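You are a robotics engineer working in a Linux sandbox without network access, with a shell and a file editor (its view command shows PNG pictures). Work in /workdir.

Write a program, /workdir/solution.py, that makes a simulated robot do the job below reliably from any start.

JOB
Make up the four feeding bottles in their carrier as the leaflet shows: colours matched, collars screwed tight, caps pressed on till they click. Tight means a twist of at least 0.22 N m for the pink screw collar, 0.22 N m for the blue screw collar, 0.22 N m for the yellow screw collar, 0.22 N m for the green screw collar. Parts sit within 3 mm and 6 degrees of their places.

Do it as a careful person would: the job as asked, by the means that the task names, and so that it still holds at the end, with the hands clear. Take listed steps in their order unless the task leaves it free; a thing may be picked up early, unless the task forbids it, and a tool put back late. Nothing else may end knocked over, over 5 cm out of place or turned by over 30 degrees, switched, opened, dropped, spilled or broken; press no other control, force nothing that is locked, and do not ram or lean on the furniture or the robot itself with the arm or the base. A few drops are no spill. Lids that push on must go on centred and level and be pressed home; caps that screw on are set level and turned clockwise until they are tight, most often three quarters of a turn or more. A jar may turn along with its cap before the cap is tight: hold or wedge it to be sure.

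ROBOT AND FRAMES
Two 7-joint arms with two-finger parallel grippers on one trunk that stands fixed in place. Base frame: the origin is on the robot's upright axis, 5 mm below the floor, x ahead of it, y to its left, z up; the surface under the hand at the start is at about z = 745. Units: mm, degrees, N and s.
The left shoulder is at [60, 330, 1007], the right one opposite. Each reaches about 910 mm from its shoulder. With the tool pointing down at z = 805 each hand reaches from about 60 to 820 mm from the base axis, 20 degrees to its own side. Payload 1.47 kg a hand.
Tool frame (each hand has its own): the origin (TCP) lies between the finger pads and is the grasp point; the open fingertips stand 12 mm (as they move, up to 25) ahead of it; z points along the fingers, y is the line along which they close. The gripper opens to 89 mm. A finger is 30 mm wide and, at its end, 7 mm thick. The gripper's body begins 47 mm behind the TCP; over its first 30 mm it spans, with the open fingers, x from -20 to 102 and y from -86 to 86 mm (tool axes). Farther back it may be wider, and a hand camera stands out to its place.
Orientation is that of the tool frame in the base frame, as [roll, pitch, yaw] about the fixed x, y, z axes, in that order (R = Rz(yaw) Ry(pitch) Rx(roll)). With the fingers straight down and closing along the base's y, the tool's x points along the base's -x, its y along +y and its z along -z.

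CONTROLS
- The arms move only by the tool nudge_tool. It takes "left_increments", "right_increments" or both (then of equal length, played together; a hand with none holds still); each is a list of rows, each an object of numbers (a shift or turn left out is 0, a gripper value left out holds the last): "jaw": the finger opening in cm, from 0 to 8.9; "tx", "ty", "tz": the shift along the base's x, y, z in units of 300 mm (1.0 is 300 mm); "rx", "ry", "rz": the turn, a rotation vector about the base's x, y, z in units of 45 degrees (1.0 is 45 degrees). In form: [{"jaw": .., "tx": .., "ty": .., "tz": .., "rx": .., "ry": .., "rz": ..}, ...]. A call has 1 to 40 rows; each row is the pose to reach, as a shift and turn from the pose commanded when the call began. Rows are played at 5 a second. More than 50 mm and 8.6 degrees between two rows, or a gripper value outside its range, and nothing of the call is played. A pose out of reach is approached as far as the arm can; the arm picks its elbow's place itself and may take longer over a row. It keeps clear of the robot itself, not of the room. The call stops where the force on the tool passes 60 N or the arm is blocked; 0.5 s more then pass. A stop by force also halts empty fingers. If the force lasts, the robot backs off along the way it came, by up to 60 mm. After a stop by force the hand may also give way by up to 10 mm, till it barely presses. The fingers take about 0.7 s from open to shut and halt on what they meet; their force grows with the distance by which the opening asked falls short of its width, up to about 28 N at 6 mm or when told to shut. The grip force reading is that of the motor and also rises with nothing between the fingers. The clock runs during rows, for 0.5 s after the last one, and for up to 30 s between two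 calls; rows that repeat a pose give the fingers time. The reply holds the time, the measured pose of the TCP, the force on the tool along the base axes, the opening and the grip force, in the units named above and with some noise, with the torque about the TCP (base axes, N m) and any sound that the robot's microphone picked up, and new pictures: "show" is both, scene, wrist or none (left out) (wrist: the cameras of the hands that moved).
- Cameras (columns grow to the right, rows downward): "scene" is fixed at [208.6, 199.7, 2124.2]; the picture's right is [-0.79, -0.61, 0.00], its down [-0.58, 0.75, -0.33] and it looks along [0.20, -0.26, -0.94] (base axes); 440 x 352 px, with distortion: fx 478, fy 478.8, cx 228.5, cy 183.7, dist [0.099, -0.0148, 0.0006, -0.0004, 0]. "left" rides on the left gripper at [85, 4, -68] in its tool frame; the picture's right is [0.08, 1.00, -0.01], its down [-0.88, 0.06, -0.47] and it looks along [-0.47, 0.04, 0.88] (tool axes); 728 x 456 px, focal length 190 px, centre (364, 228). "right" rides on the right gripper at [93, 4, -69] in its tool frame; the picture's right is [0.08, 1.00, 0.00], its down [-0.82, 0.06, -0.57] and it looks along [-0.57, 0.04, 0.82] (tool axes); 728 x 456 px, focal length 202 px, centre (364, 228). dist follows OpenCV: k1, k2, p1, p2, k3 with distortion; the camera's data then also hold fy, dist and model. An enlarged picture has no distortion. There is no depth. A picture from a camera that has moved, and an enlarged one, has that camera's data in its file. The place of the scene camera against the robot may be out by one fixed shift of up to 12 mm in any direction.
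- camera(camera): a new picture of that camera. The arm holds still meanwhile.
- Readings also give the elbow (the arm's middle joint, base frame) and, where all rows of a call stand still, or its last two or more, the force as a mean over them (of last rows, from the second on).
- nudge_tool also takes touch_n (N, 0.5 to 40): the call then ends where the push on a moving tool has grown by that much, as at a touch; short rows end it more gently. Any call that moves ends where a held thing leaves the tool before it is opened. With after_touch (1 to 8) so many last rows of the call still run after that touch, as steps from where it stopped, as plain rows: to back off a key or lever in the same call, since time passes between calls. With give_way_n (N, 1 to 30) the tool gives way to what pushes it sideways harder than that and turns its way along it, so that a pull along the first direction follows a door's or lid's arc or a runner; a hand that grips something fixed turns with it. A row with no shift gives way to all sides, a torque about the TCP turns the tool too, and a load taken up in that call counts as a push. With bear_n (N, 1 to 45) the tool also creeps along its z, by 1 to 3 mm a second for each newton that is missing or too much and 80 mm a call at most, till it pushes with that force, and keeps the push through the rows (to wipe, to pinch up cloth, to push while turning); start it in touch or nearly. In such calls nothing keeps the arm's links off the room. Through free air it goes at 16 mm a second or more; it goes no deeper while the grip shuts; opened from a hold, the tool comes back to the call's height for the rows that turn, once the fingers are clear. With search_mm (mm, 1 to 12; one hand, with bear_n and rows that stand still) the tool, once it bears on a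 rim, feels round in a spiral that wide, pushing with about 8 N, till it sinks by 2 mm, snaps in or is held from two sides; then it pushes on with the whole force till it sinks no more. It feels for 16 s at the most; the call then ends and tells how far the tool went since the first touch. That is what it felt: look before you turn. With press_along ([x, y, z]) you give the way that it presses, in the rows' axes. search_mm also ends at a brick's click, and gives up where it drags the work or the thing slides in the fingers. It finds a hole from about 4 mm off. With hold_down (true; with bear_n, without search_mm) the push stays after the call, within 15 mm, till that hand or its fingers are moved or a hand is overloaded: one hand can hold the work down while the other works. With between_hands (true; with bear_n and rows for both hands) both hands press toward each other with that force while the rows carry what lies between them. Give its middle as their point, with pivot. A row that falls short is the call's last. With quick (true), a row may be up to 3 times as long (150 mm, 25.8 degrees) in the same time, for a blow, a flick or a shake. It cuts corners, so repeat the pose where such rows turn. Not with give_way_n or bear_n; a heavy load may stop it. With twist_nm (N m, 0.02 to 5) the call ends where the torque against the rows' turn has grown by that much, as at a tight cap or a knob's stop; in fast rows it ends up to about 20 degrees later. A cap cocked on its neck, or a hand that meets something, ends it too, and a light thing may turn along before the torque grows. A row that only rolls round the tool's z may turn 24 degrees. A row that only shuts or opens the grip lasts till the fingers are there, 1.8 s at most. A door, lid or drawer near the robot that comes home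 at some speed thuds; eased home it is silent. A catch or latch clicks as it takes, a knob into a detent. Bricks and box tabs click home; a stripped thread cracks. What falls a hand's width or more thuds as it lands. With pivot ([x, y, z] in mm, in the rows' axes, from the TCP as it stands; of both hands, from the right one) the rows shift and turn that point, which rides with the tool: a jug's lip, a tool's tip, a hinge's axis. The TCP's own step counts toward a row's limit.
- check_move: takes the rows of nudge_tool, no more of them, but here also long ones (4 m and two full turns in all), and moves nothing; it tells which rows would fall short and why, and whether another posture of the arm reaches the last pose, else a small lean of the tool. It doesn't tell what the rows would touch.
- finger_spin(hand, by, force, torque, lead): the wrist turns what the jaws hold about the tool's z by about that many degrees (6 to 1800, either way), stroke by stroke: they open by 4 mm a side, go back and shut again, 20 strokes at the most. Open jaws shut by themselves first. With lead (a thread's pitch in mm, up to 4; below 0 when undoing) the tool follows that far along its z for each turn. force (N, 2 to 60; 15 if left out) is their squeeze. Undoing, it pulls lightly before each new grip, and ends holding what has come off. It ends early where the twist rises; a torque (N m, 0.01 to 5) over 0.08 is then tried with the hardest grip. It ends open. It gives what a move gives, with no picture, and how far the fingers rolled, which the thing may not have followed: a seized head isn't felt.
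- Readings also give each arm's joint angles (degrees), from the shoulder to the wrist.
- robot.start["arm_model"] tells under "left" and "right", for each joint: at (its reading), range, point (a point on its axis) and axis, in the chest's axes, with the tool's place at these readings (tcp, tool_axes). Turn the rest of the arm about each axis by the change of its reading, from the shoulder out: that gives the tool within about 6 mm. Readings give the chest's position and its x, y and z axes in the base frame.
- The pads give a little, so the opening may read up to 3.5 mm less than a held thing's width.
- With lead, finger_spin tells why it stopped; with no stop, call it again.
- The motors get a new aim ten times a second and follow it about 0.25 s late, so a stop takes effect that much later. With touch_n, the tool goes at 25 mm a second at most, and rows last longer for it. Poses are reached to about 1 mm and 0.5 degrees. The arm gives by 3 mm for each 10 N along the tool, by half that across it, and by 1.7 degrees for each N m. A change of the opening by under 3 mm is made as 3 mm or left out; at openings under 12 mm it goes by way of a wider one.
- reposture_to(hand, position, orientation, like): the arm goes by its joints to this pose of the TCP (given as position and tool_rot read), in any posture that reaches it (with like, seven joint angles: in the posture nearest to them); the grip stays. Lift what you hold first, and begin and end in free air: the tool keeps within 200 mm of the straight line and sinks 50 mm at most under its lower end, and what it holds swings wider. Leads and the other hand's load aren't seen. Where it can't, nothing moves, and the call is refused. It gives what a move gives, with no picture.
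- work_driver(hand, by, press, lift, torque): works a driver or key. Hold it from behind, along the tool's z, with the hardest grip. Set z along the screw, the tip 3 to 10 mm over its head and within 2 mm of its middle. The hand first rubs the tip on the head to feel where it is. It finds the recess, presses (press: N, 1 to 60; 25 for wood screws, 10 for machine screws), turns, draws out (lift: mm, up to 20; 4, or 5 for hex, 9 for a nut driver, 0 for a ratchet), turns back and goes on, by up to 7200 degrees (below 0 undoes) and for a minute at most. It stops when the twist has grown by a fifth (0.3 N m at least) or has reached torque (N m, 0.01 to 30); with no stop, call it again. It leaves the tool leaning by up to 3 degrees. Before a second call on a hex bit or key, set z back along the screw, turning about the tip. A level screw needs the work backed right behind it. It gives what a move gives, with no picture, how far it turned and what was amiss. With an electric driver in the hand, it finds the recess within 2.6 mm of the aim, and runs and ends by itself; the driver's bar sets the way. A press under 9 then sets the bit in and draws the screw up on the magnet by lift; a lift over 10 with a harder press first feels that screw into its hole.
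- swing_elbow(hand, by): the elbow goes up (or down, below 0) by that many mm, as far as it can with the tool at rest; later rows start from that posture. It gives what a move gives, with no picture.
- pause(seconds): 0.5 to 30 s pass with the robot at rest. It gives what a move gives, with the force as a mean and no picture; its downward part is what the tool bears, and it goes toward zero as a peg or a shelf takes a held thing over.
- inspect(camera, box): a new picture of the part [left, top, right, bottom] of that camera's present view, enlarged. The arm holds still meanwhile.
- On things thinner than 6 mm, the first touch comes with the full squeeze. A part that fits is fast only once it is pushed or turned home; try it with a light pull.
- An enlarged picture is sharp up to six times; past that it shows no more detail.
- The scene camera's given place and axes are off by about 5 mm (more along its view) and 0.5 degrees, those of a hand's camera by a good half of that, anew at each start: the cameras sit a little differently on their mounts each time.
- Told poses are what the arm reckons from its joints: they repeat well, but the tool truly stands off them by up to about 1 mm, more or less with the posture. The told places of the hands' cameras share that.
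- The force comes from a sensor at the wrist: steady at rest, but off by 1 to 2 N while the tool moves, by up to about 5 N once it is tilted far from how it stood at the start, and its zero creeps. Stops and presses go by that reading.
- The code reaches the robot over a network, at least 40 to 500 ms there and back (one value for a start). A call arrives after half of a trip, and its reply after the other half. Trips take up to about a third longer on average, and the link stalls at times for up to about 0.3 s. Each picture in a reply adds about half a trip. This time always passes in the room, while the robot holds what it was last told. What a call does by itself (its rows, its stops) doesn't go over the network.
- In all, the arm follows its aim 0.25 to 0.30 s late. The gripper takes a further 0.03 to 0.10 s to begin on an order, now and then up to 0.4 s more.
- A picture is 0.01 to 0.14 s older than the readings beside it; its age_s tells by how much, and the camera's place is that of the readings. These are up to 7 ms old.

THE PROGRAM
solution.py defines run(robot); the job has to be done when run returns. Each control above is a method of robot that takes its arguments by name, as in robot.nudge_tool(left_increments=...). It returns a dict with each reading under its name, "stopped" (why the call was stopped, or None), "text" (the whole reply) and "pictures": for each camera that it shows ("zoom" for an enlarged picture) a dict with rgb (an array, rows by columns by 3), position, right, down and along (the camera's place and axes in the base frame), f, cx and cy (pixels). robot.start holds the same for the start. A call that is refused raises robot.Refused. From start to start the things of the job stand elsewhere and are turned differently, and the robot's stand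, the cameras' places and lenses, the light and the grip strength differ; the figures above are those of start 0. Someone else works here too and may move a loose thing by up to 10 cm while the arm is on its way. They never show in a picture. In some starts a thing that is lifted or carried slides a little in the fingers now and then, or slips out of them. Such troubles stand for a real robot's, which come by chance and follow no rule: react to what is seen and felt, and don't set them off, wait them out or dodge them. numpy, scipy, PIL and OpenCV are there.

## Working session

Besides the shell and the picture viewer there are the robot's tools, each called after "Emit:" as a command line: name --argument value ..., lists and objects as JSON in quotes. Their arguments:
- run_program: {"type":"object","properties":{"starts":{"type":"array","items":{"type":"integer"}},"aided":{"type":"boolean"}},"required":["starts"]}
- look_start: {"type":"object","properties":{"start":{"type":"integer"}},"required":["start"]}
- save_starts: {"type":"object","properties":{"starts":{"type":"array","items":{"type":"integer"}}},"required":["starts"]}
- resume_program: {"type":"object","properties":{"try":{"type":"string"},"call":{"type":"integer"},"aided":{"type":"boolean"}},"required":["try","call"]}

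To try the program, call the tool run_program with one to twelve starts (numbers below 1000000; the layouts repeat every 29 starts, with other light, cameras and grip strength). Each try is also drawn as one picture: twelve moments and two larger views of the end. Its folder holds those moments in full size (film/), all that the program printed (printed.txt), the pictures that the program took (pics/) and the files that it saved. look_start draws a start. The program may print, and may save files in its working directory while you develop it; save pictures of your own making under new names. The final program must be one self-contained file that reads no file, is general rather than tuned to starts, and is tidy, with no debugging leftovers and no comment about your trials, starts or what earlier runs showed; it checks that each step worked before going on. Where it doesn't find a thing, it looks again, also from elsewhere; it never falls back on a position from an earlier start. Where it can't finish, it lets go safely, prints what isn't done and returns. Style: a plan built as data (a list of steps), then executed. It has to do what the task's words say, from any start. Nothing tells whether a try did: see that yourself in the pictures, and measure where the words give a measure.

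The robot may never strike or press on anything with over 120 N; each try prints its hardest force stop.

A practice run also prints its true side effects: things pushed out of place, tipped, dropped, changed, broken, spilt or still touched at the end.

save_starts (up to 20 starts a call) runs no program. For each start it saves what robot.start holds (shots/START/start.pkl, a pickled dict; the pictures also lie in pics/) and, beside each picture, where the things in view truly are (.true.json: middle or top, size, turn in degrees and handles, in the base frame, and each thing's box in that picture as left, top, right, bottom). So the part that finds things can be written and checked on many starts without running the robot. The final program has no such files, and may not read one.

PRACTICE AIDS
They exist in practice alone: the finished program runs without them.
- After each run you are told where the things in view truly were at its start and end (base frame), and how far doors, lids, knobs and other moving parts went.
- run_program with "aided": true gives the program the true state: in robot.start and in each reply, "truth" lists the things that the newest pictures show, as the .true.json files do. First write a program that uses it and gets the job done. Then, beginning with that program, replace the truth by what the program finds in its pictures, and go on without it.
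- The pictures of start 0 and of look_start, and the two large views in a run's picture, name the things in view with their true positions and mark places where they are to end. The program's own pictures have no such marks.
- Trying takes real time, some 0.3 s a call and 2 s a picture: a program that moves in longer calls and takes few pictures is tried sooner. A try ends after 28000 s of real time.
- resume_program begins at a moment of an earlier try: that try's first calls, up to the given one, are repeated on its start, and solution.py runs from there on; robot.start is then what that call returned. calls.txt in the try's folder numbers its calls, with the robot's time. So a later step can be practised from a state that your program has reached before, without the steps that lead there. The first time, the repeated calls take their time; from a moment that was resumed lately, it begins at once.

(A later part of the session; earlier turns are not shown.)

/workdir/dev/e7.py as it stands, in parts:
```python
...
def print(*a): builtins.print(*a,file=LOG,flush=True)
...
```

```bash
cd /workdir && ls && ls dev runs && cat dev/base.py dev/kin.py
```

```text
dev
pics
runs
shots
solution.py
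start0
dev:
base.py
e1.py
e2.py
e3.py
e4.py
e5.py
e6.py
e7.py
kin.py
mont.py
rect.py
survey.py
t1.py
v1.py

runs:
002_start1
004_start1
005_start2
006_start2
007_start2
008_start2
009_start1
009_start14
009_start22
009_start5
010_start2
import numpy as np, cv2, pickle, json
from scipy.spatial.transform import Rotation as Rot

def rpy(a): return Rot.from_euler('xyz', a, degrees=True).as_matrix()
def down(yaw=0.0):
    return Rot.from_euler('z', yaw, degrees=True).as_matrix() @ np.diag([-1.0, 1.0, -1.0])
def rot(axis, deg):
    a=np.asarray(axis,float); return Rot.from_rotvec(a/np.linalg.norm(a)*np.radians(deg)).as_matrix()

class B:
    def __init__(s, robot):
        s.r = robot; s.last = robot.start; s.n=0
    def pose(s, h):
        return np.array(s.last[h+'_position'],float), rpy(s.last[h+'_tool_rot'])
    def rows(s, h, p, R=None, jaw=None, step=45, astep=8, nmin=1):
        p0,R0=s.pose(h)
        d=np.zeros(3) if p is None else np.asarray(p,float)-p0
        w=np.zeros(3) if R is None else np.degrees(Rot.from_matrix(R@R0.T).as_rotvec())
        n=int(max(nmin,np.ceil(np.linalg.norm(d)/step),np.ceil(np.linalg.norm(w)/astep)))
        out=[]
        for i in range(1,n+1):
            a=d*i/n/300; b=w*i/n/45
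            r=dict(tx=a[0],ty=a[1],tz=a[2],rx=b[0],ry=b[1],rz=b[2])
            r={k:float(v) for k,v in r.items()}
            if jaw is not None: r['jaw']=jaw/10
            out.append(r)
        return out
    def nudge(s,h,rows,**k):
        s.last=s.r.nudge_tool(**{h+'_increments':rows},**k); return s.last
    def go(s,h,p,R=None,jaw=None,step=45,astep=8,nmin=1,**k):
        return s.nudge(h,s.rows(h,p,R,jaw,step,astep,nmin),**k)
    def rel(s,h,d,**k):
        return s.go(h,s.pose(h)[0]+d,**k)
    def jaw(s,h,mm):
        return s.nudge(h,[{'jaw':mm/10}])
    def say(s,h,tag=''):
        l=s.last
        extra=[x for x in l['text'].split('\n') if not x.startswith(('left_','right_','chest','time_s','truth'))]
        extra=[x for x in extra if 'joints allow' not in x and not x.startswith('stopped in')]
        l=dict(l); l['stopped']=l['stopped'] and l['stopped'][:90]
        print(tag,'t',l['time_s'],l[h+'_position'],l[h+'_tool_rot'],'F',l[h+'_force'],'T',l[h+'_torque'],'op',l[h+'_opening'],l[h+'_grip_force'],'stop',l['stopped'],extra)
    def save(s,name,obj):
        pickle.dump(obj,open(name+'.pkl','wb'))
def project(c,P):
    P=np.asarray(P,float)-c['position']
    z=P@c['along']
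    return np.stack([c['cx']+c['f']*(P@c['right'])/z, c['cy']+c['f']*(P@c['down'])/z],-1)
def campose(b,h):
    if h not in b.r.start["pictures"]: return b.r.camera(camera=h)["pictures"][h]
    s=b.r.start; c=s['pictures'][h]
    p0=np.array(s[h+'_position']); R0=rpy(s[h+'_tool_rot'])
    p,R=b.pose(h); M=R@R0.T
    return dict(position=p+M@(c['position']-p0),right=M@c['right'],down=M@c['down'],along=M@c['along'],f=c['f'],cx=c['cx'],cy=c['cy'])
def zoom(b,h,P,rad,name=None):
    c=campose(b,h) if h!='scene' else b.r.start['pictures']['scene']
    W,H=(728,456) if h!='scene' else (440,352)
    u=project(c,P); w=rad*c['f']/((np.array(P)-c['position'])@c['along'])
    box=[int(max(0,u[0]-w)),int(max(0,u[1]-w)),int(min(W,u[0]+w)),int(min(H,u[1]+w))]
    try: r=b.r.inspect(camera=h,box=box)
    except b.r.Refused as e:
        print('refused',box,e); return None
    if name: b.save(name,r)
    return r

def fine(b,h,p,R,tag=None,**k):
    b.go(h,p,R,**k)
    for i in range(3):
        q,Q=b.pose(h); e=np.array(p)-q
        if tag: print(tag,'err',np.round(e,1),np.round(np.degrees(Rot.from_matrix(R@Q.T).as_rotvec()),1))
        if np.abs(e).max()<0.25: break
        b.go(h,p,R)
def tr(b,*names):
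    for t in b.last['truth']:
        if any(n in t['name'] for n in names) and np.hypot(t['centre'][0]-527,t['centre'][1]-11)<100: print('     T',t['name'],t['centre'],t['yaw'],t['tilt'],t['foot_top_z'])
class Chain:
    """Batched forward and inverse kinematics of one arm, from the robot's own arm model."""

    def __init__(self, start, side):
        model = start["arm_model"][side]
        chest, axes = np.array(start["chest position"]), np.array(start["chest axes"]).T
        self.zero = np.radians(model["at"])
        self.points = np.array(model["point"]) @ axes.T + chest
        self.axes = unit(np.array(model["axis"]) @ axes.T)
        self.tcp = axes @ model["tcp"] + chest
        self.tool = Rot.from_matrix(axes @ np.array(model["tool_axes"]).T).as_matrix()
        self.low, self.high = np.radians(np.array(model["range"]) + [12, -12]).T
        self.low[3] = np.radians(45)
        self.shoulder = self.points[0]

    def forward(self, q):
        """TCP, tool axes, joint points and joint axes for rows of joint angles."""
        R, t = np.tile(np.eye(3), (len(q), 1, 1)), np.zeros((len(q), 3))
        points, axes = [], []
        for j in range(7):
            points.append(R @ self.points[j] + t)
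            axes.append(R @ self.axes[j])
            R = R @ Rot.from_rotvec(np.outer(q[:, j] - self.zero[j], self.axes[j])).as_matrix()
            t = points[-1] - R @ self.points[j]
        return R @ self.tcp + t, R @ self.tool, np.stack(points, 1), np.stack(axes, 1)

    def refine(self, q, p, R, rounds=30):
        """Damped least squares from q; returns the angles and which poses they reach."""
        for i in range(rounds + 1):
            at, tool, points, axes = self.forward(q)
            error = np.hstack([(p - at) / 300, Rot.from_matrix(R @ tool.transpose(0, 2, 1)).as_rotvec()])
            if i == rounds:
                return q, np.linalg.norm(error, axis=1) < 0.01
            J = np.concatenate([np.cross(axes, at[:, None] - points) / 300, axes], 2)
            J = J * np.where((q <= self.low) | (q >= self.high), 0.3, 1.0)[..., None]
            ease = -q * [0, 0, 0.3, 0, 0.05, 0, 0.03] * (i < rounds - 8)
            error -= np.einsum("nji,nj->ni", J, ease)
            gram = J.transpose(0, 2, 1) @ J + 0.003 * np.eye(6)
            step = (J @ np.linalg.solve(gram, error[..., None]))[..., 0] + ease
            step /= np.maximum(1, np.abs(step).max(1, keepdims=True) / 0.4)
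            q = np.clip(q + step, self.low, self.high)

    def solve(self, p, R):
        """Elbow-up postures for tool poses, and a strain for each (infinite when out of reach)."""
        wrist = p - 250 * R[:, :, 2] - self.shoulder
        best, strain = np.zeros((len(p), 7)), np.full(len(p), np.inf)
        for bend in (60, -45):
            q = np.tile(np.radians([0, 15, 0, 100, 0, bend, 0]), (len(p), 1))
            q[:, 0] = np.arctan2(wrist[:, 1], wrist[:, 0]) * np.sign(self.axes[0, 2])
            q, reached = self.refine(q, p, R)
            cost = np.where(reached, q ** 2 @ [0.05, 0, 0.5, 0, 0.25, 0, 0.15], np.inf)
            best[cost < strain], strain = q[cost < strain], np.minimum(cost, strain)
        return best, strain
def unit(v):
    v=np.asarray(v,float)
    return v/np.maximum(np.linalg.norm(v,axis=-1,keepdims=True),1e-9)
```

```bash
cd /workdir && cat dev/e6.py dev/e7.py dev/mont.py dev/rect.py; cat shots/2/pics/*left.true.json | head -c 3000; ls shots/2 shots/2/pics
```

```text
def both(b,pl,pr,R=None,jaw=None,nmin=1,**k):
    n=max(len(b.rows('left',pl,R)),len(b.rows('right',pr,R)),nmin)
    L=b.rows('left',pl,R,jaw,nmin=n); Rr=b.rows('right',pr,R,jaw,nmin=n)
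    b.last=b.r.nudge_tool(left_increments=L+L[-1:],right_increments=Rr+Rr[-1:],**k); return b.last
def run(robot):
    b=B(robot); out=[]
    K=[t for t in robot.start['truth'] if 'carrier' in t['name']][0]['centre']
    both(b,[450,330,1050],[450,-330,1050])
    for h,sg in (('left',1),('right',-1)):
        b.last=robot.reposture_to(hand=h,position=[450,330*sg,1050],orientation=[180,0,0],like=[0,-10,0,110,0,80,0])
    R=rot([0,1,0],-25)@down(180)
    def keep(kind,h,pic): out.append(dict(kind=kind,hand=h,pic=pic,p=b.pose(h)[0],R=b.pose(h)[1],opening=b.last[h+'_opening'],read={k:v for k,v in b.last.items() if k!='pictures'}))
    for i,(x,y) in enumerate(((420,420),(620,420),(620,130),(420,130))):
        r=both(b,[x,y,970],[x,-y,970],R,show='wrist')
        for h in ('left','right'):
            keep('survey',h,r['pictures'][h]); b.say(h); print(b.last[h+'_joint angles'])
            if i>=2:
                z=zoom(b,h,K,105)
                if z: keep('carrier',h,z['pictures']['zoom'])
        if i==1:
            both(b,[600,350,970],[600,-350,970],rot([0,1,0],-50)@down(180))
            for w in (30,89):
                b.last=robot.nudge_tool(left_increments=[{'jaw':w/10}],right_increments=[{'jaw':w/10}])
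                for h in ('left','right'):
                    p,Q=b.pose(h); keep('finger',h,zoom(b,h,p,42)['pictures']['zoom'])
    b.save('data',out)
import builtins
LOG=open('log.txt','w')
def print(*a): builtins.print(*a,file=LOG,flush=True)
def yaws(b):
    d={t['name']:t for t in b.last['truth']}
    B_,C,K=d['pink feeding bottle'],d['pink screw collar'],d['bottle carrier']
    l=b.last
    print('   t',l['time_s'],'z',l['right_position'][2],'yaw',l['right_tool_rot'][2],'F',l['right_force'],'Tz',l['right_torque'][2],'LTz',l['left_torque'][2],'| bottle',B_['yaw'],'collar',C['foot_top_z'],C['yaw'],C['tilt'],'turned',(175-C['yaw']+B_['yaw'])%360,l['stopped'] and l['stopped'][:80],[k+str(l[k]) for k in l if 'ound' in k or 'heard' in k])
def euler(R): return [float(x) for x in Rot.from_matrix(R).as_euler('xyz',degrees=True)]
def run(robot):
    b=B(robot); H='right'
    print(list(robot.start.keys()))
    st=pickle.loads(bytes.fromhex(ST))
    C=Chain(st,'left')
    P=np.array([582.3,51.2,731+72.]); R=rot([0,0,1],125-180)@rot([0,1,0],-78)@down(180)
    T=P-R[:,2]*12; pre=T-R[:,2]*60+[0,0,150]
    q,s=C.solve(pre[None],R[None])
    b.jaw(H,62); p0=b.pose(H)[0]
    b.go(H,p0,down(180-10))
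    b.rel('left',[0,30,70])
    b.last=robot.reposture_to(hand='left',position=list(pre),orientation=euler(R),like=list(np.degrees(q[0]))); b.say('left'); print(np.degrees(q).round(),b.last['left_joint angles'])
    b.go('left',T-R[:,2]*60,R,jaw=64); b.go('left',T,R,step=10,touch_n=6); b.say('left')
    b.jaw('left',0); b.say('left')
    r=robot.check_move(right_increments=[{'rz':k*8/45} for k in range(1,20)]); print(r['text'])
    r=robot.check_move(right_increments=[{'rz':-k*8/45} for k in range(1,20)]); print(r['text'])
    r=robot.check_move(right_increments=[{'rz':-1}]+[{'rz':-1,'tz':-k*3/300} for k in range(1,20)]); print(r['text'])
    z=0
    for stroke in range(5):
        b.jaw(H,0); yaws(b)
        if stroke<2:
            b.nudge(H,[{'rz':-(k+1)*7.5/45,'tz':-(k+1)*7.5/360*4/300} for k in range(12)],twist_nm=0.2); yaws(b)
        else:
            for i in range(15):
                b.nudge(H,[{'rz':-3/45},{'rz':-6/45}]); yaws(b)
                if abs(b.last['right_torque'][2])>0.9: break
            if abs(b.last['right_torque'][2])>0.5: break
        z-=1
        b.jaw(H,62); b.go(H,p0+[0,0,z],down(170))
    b.jaw(H,62); yaws(b); b.jaw('left',64); b.go('left',T-R[:,2]*70,R); b.rel('left',[0,0,40])
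    b.go(H,[*P[:2],1000],down(180),jaw=70)
    xy=[476.4,-221.2]; D=down(180)
    b.go(H,[*xy,1000],D); b.go(H,[*xy,800],D); b.go(H,[*xy,760],D,step=10,touch_n=6); b.jaw(H,50); b.say(H,'cap 50'); b.jaw(H,0); b.say(H,'cap 0')
    b.go(H,[*xy,1000],D); b.go(H,[*P[:2],1000],D)
    Q=[t for t in b.last['truth'] if t['name']=='pink screw collar'][0]['centre']
    b.go(H,[Q[0]-.7,Q[1],930],D); b.save('held_cap',b.last); zoom(b,'left',[Q[0],Q[1],925],40,'s_cap')
    b.go(H,[Q[0]-.7,Q[1],880],D,step=2,touch_n=4); b.say(H,'touch')
    for i in range(14):
        b.nudge(H,[{'tz':-1/300}]*3); b.say(H,'push')
        if b.last['right_force'][2]>45: break
    zoom(b,'left',[Q[0],Q[1],870],40,'s_cap2')
    b.jaw(H,70); b.rel(H,[0,0,80])
import sys,cv2,numpy as np
out=sys.argv[1]; n=int(sys.argv[2]); fs=sys.argv[3:]
ims=[cv2.imread(f) for f in fs]
h=max(i.shape[0] for i in ims); w=max(i.shape[1] for i in ims)
L=[]
for i,f in zip(ims,fs):
    c=np.zeros((h,w,3),np.uint8); c[:i.shape[0],:i.shape[1]]=i
    cv2.putText(c,f.split('/')[-1][:-4],(4,16),0,0.55,(0,0,255),2); L.append(c)
while len(L)%n: L.append(L[0]*0)
M=np.vstack([np.hstack(L[i:i+n]) for i in range(0,len(L),n)])
if M.shape[1]>1600: M=cv2.resize(M,None,fx=1600/M.shape[1],fy=1600/M.shape[1],interpolation=cv2.INTER_AREA)
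cv2.imwrite('/workdir/pics/'+out+'.png',M)
import sys; sys.path.insert(0,'dev')
from base import *
def rect(c,O,ex,ey,xr,yr,k,grid=10):
    xs=np.arange(xr[0],xr[1],1/k); ys=np.arange(yr[1],yr[0],-1/k)
    P=O+xs[None,:,None]*ex+ys[:,None,None]*ey
    u=project(c,P).astype(np.float32)
    im=cv2.remap(c['rgb'],u[...,0]-.5,u[...,1]-.5,cv2.INTER_CUBIC)
    im=(255*(im/255.)**0.7).astype(np.uint8)
    o=im.copy()
    for x in range(-300,300,grid):
        X=int(round((x-xr[0])*k)); cv2.line(o,(X,0),(X,9999),(255,0,0) if x else (0,0,255),1); cv2.putText(im,str(x),(X+1,12),0,0.35,(255,0,0),1)
    for y in range(-300,400,grid):
        Y=int(round((yr[1]-y)*k)); cv2.line(o,(0,Y),(9999,Y),(255,0,0) if y else (0,0,255),1); cv2.putText(im,str(y),(0,Y-1),0,0.35,(255,0,0),1)
    return cv2.addWeighted(im,.7,o,.3,0)
def hs(L):
    h=max(i.shape[0] for i in L); return np.hstack([np.pad(i,((0,h-i.shape[0]),(0,4),(0,0))) for i in L])
if __name__=='__main__':
    D='runs/006_start2/'
    def get(n):
        r=pickle.load(open(D+n+'.pkl','rb')); return r
    X=np.array([1.,0,0]);Z=np.array([0,0,1.])
    L=[rect(get(n)['pictures']['zoom'],np.array([450,-120,940.]),X,Z,(-100,100) if 'side' not in n else (-60,140),(-40,140),2.2,20) for n in ['g_open','g_56','g_20']]
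    L2=[rect(get('g_side')['pictures']['zoom'],np.array([450,-120,940.]),X,Z,(-60,140),(-40,140),3,20),rect(get('g_side2')['pictures']['zoom'],np.array([450,-120,940.]),X,Z,(-200,200),(-40,300),1.6,20)]
    a,b=hs(L),hs(L2); w=max(a.shape[1],b.shape[1])
    cv2.imwrite('pics/a.png',np.vstack([np.pad(i,((0,0),(0,w-i.shape[1]),(0,0))) for i in (a,b)])[...,::-1])
    L=[]
    for n,z,xr,yr,k in [('bottle',843,(-40,40),(-10,125),5),('tube',826.3,(-30,30),(-10,90),7),('teat',767.3,(-30,30),(-10,50),7),('collar',760.3,(-35,35),(-10,40),6)]:
        h=get('held_'+n); p=np.array(h['right_position'])
        L.append(rect(get('s_'+n)['pictures']['zoom'],p-[0,0,z-735],X,Z,xr,yr,k))
    cv2.imwrite('pics/b.png',hs(L)[...,::-1])
{"time_s": 0.0, "things": [{"name": "bottle carrier", "centre": [527.0, 11.0, 749.0], "size": [182.0, 182.0, 36.0], "yaw": -97.0, "tilt": 0, "foot_top_z": [731.0, 767.0], "box": [301, 178, 380, 252]}, {"name": "pink feeding bottle", "centre": [494.0, -359.0, 790.0], "size": [56.0, 56.0, 111.0], "yaw": -173.0, "tilt": 0, "foot_top_z": [735.0, 846.0], "box": [115, 189, 193, 232]}, {"name": "vent tube", "centre": [632.0, 283.0, 773.0], "size": [43.0, 43.0, 77.0], "yaw": -14.0, "tilt": 0, "foot_top_z": [735.0, 812.0], "box": [428, 256, 442, 270]}, {"name": "latex teat", "centre": [482.0, 314.0, 754.0], "size": [41.0, 41.0, 38.0], "yaw": -91.0, "tilt": 0, "foot_top_z": [735.0, 773.0], "box": [447, 201, 464, 217]}, {"name": "blue feeding bottle", "centre": [531.0, -170.0, 790.0], "size": [56.0, 56.0, 111.0], "yaw": 158.0, "tilt": 0, "foot_top_z": [735.0, 846.0], "box": [231, 206, 277, 250]}, {"name": "vent tube", "centre": [571.0, 250.0, 773.0], "size": [43.0, 43.0, 77.0], "yaw": -23.0, "tilt": 0, "foot_top_z": [735.0, 812.0], "box": [421, 234, 439, 256]}, {"name":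 "latex teat", "centre": [426.0, 270.0, 754.0], "size": [41.0, 41.0, 38.0], "yaw": 67.0, "tilt": 0, "foot_top_z": [735.0, 773.0], "box": [436, 178, 455, 195]}, {"name": "yellow feeding bottle", "centre": [637.0, 398.0, 790.0], "size": [56.0, 56.0, 111.0], "yaw": 133.0, "tilt": 0, "foot_top_z": [735.0, 846.0], "box": [455, 248, 495, 289]}, {"name": "vent tube", "centre": [535.0, -280.0, 749.0], "size": [43.0, 43.0, 77.0], "yaw": -43.0, "tilt": 75, "foot_top_z": [718.0, 780.0], "box": [196, 205, 236, 226]}, {"name": "latex teat", "centre": [378.0, -269.0, 754.0], "size": [41.0, 41.0, 38.0], "yaw": -67.0, "tilt": 0, "foot_top_z": [735.0, 773.0], "box": [183, 137, 212, 159]}, {"name": "green feeding bottle", "centre": [641.0, 217.0, 790.0], "size": [56.0, 56.0, 111.0], "yaw": 49.0, "tilt": 0, "foot_top_z": [735.0, 846.0], "box": [397, 247, 425, 289]}, {"name": "vent tube", "centre": [438.0, -289.0, 773.0], "size": [43.0, 43.0, 77.0], "yaw": -16.0, "tilt": 0, "foot_top_z": [735.0, 812.0], "box": [164, 175, 204, 197]}, {"name": "latex teat", "centre": [312.0, -265.0, 754.0], "size": [41.0, 41.0, 38.0], "yaw": -75.0, "tilt": 0, "foot_top_z": [735.0, 773.0], "box": [166, 95, 201, 123]}, {"name": "pink screw collar", "centre": [315.0, -196.0, 746.0], "size": [55.0, 55.0, 23.0], "yaw": 18.0, "tilt": 0, "foot_top_z": [735.0, 758.0], "box": [204, 96, 243, 132]}, {"name": "teat cap", "centre": [581.0, 322.0, 755.0], "size": [54.0, 54.0, 42.0], "yaw": -4.0, "tilt": 0, "foot_top_z": [735.0, 776.0], "box": [436, 231, 460, 254]}, {"name": "blue screw collar", "centre": [431.0, 381.0, 746.0], "size": [55.0, 55.0, 23.0], "yaw": -103.0, "tilt": 0, "foot_top_z": [735.0, 758.0], "box": [476, 180, 505, 204]}]}shots/2:
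pics
start.pkl

shots/2/pics:
000_left.json
000_left.png
000_left.true.json
000_right.json
000_right.png
000_right.true.json
000_scene.json
000_scene.png
000_scene.true.json
```

```bash
cd /workdir && ls runs/009_start1 runs/009_start1/pics && python3 dev/mont.py a 2 $(ls runs/009_start1/pics/*left.png runs/009_start1/pics/*right.png | sort | tail -8); cat runs/009_start1/printed.txt | tail -30 | cut -c1-300
```

```text
runs/009_start1:
calls.txt
data.pkl
film
film.png
pics
printed.txt
solution.py

runs/009_start1/pics:
000_left.json
000_left.png
000_right.json
000_right.png
000_scene.json
000_scene.png
005_left.json
005_left.png
005_right.json
005_right.png
007_left.json
007_left.png
007_right.json
007_right.png
011_zoom.json
011_zoom.png
012_zoom.json
012_zoom.png
014_zoom.json
014_zoom.png
015_zoom.json
015_zoom.png
016_left.json
016_left.png
016_right.json
016_right.png
018_zoom.json
018_zoom.png
019_zoom.json
019_zoom.png
020_left.json
020_left.png
020_right.json
020_right.png
021_zoom.json
021_zoom.png
022_zoom.json
022_zoom.png
 t 11.6 [419.5, 419.7, 969.6] [-179.9, -25.0, 0.3] F [0.0, 0.3, 0.1] T [-0.05, 0.0, -0.01] op 88.7 0.2 stop None []
[-5.3, -37.4, -11.5, 157.8, -0.8, 34.9, -15.2]
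 t 11.6 [419.8, -420.1, 970.0] [179.9, -24.9, 0.1] F [-0.1, 0.1, -0.5] T [-0.01, -0.06, 0.0] op 88.7 0.1 stop None []
[-4.4, -37.4, -12.6, 157.5, -1.8, 35.1, -14.9]
 t 13.7 [620.5, 419.4, 970.3] [179.8, -25.1, -0.2] F [-0.2, 0.2, 0.3] T [-0.02, -0.01, -0.01] op 88.7 0.1 stop None []
[2.4, 3.7, -12.5, 121.4, 10.3, 30.7, -17.9]
 t 13.7 [620.4, -419.8, 969.9] [-179.7, -25.1, -0.1] F [-0.5, 0.0, -0.2] T [0.0, -0.1, 0.01] op 88.7 0.2 stop None []
[4.3, 3.8, -14.5, 121.4, 10.8, 30.6, -18.0]
 t 24.0 [620.1, 129.9, 969.6] [179.9, -25.2, 0.3] F [-0.1, 0.2, 0.3] T [-0.03, 0.0, -0.02] op 88.7 0.1 stop None []
[-6.3, 10.6, 29.4, 113.4, -24.6, 36.0, 39.1]
 t 24.0 [620.2, -129.2, 969.6] [-179.9, -25.0, -0.5] F [-0.2, 0.0, -0.3] T [0.01, -0.08, 0.02] op 88.7 0.0 stop None []
[-9.4, 11.2, 32.9, 113.0, -25.9, 36.8, 40.4]
 t 26.2 [419.9, 130.5, 969.8] [-179.9, -24.8, -0.2] F [0.1, 0.1, -0.3] T [0.0, -0.01, -0.01] op 88.7 0.1 stop None []
[4.3, -28.4, 28.8, 148.6, 0.4, 35.4, 32.2]
 t 26.2 [419.3, -130.8, 969.7] [-179.9, -25.1, 0.0] F [-0.3, 0.1, -0.3] T [-0.01, -0.08, 0.01] op 88.7 0.0 stop None []
[2.1, -29.3, 31.1, 148.9, 2.5, 35.2, 30.9]
```

View /workdir/pics/a.png

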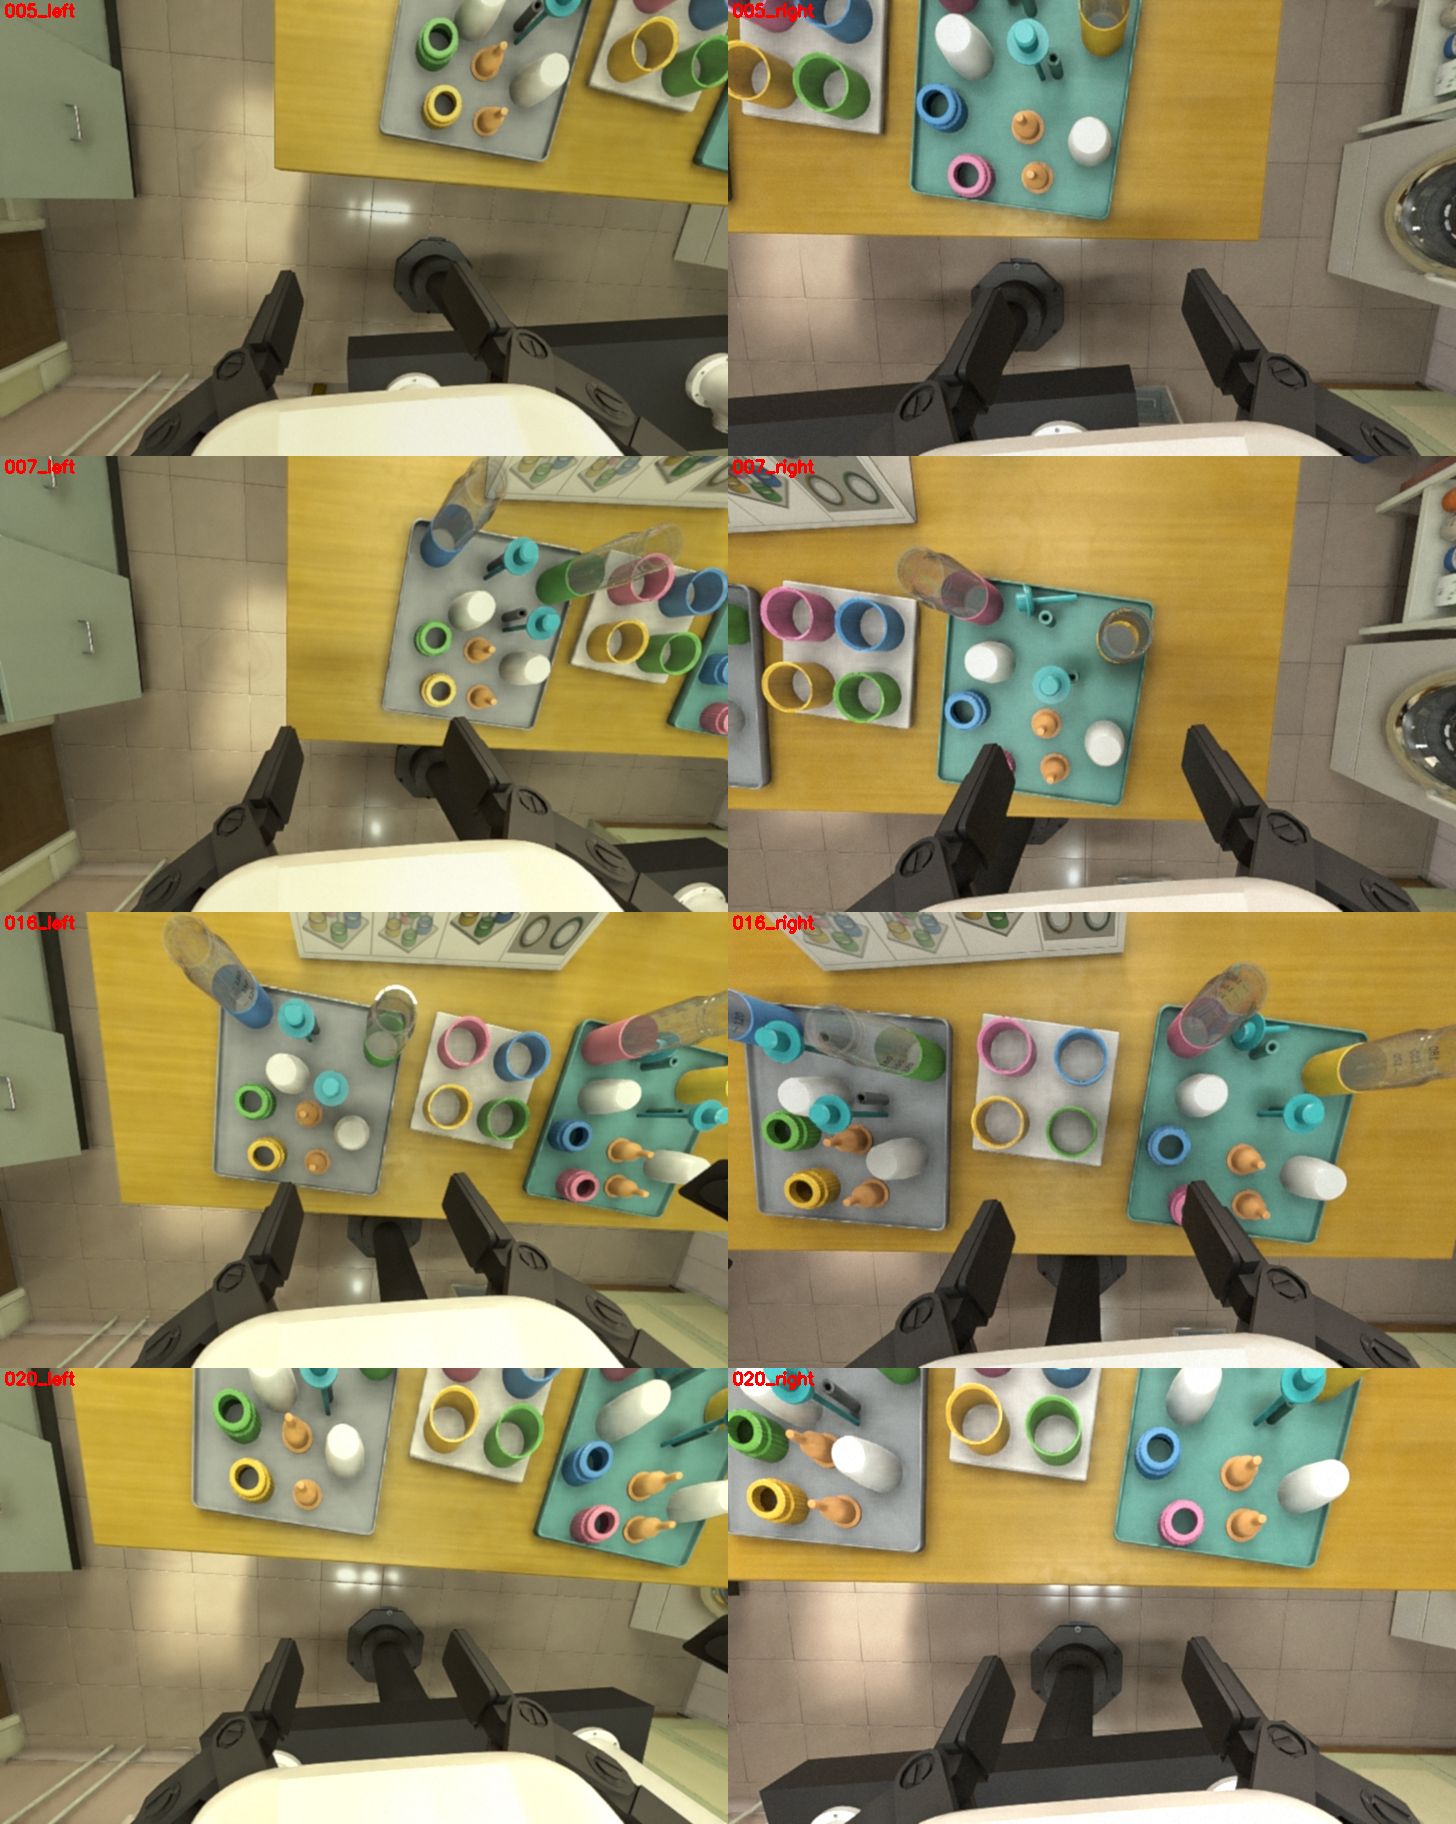

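View /workdir/start0/pics/000_scene.png

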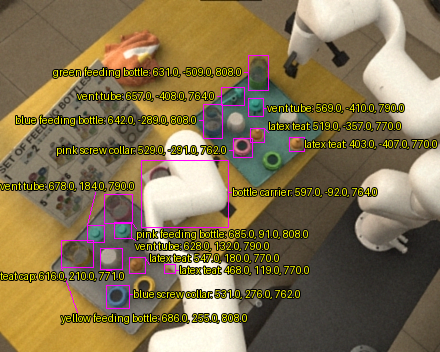

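```bash
cd /workdir && python3 dev/rect.py && python3 -c "
import pickle,numpy as np
s=pickle.load(open('shots/2/start.pkl','rb'))
m=s['arm_model']['left']
for k in m: print(k,m[k])
print(list(s.keys())); print({k:(v if k!='rgb' else v.shape) for k,v in s['pictures']['left'].items()})
"; ls runs/010_start2/film
```

```text
at [35.22, -9.96, 4.35, 109.98, 0.77, 79.95, -140.61]
range [[-175.0, 175.0], [-116.0, 118.0], [-175.0, 175.0], [-3.0, 181.0], [-175.0, 175.0], [-95.0, 178.0], [-175.0, 175.0]]
point [[60.0, 330.0, 0.0], [60.0, 330.0, 0.0], [18.6, 359.2, 288.6], [58.4, 326.2, 297.6], [328.9, 103.0, 314.2], [328.9, 103.0, 314.2], [387.7, 54.7, 217.2]]
axis [[0.0, 0.0, -1.0], [0.5767, 0.8169, 0.0], [0.1413, -0.0998, -0.9849], [0.6361, 0.7715, 0.0131], [-0.7612, 0.6246, 0.1745], [0.6343, 0.7731, 0.0], [0.0, 0.0001, 1.0]]
slides [False, False, False, False, False, False, False]
tcp [387.7, 54.7, 67.4]
tool_axes [[-1.0, -0.0003, 0.0], [-0.0003, 1.0, -0.0001], [0.0, -0.0001, -1.0]]
['stopped', 'text', 'time_s', 'left_position', 'left_tool_rot', 'left_force', 'left_torque', 'left_opening', 'left_grip_force', 'left_joint angles', 'left_elbow', 'right_position', 'right_tool_rot', 'right_force', 'right_torque', 'right_opening', 'right_grip_force', 'right_joint angles', 'right_elbow', 'chest position', 'chest axes', 'pictures', 'arm_model']
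{'position': array([ 301.4,   49.7, 1138.1]), 'right': array([-0.072 ,  0.9969,  0.0326]), 'down': array([0.8477, 0.0439, 0.5288]), 'along': array([ 0.5256,  0.0657, -0.8482]), 'f': 178.1, 'cx': 364.0, 'cy': 228.0, 'age_s': 0.104, 'rgb': (456, 728, 3)}
00_165s.png
01_175s.png
02_186s.png
03_199s.png
04_210s.png
05_222s.png
06_247s.png
07_260s.png
08_274s.png
09_290s.png
10_305s.png
11_310s.png
```

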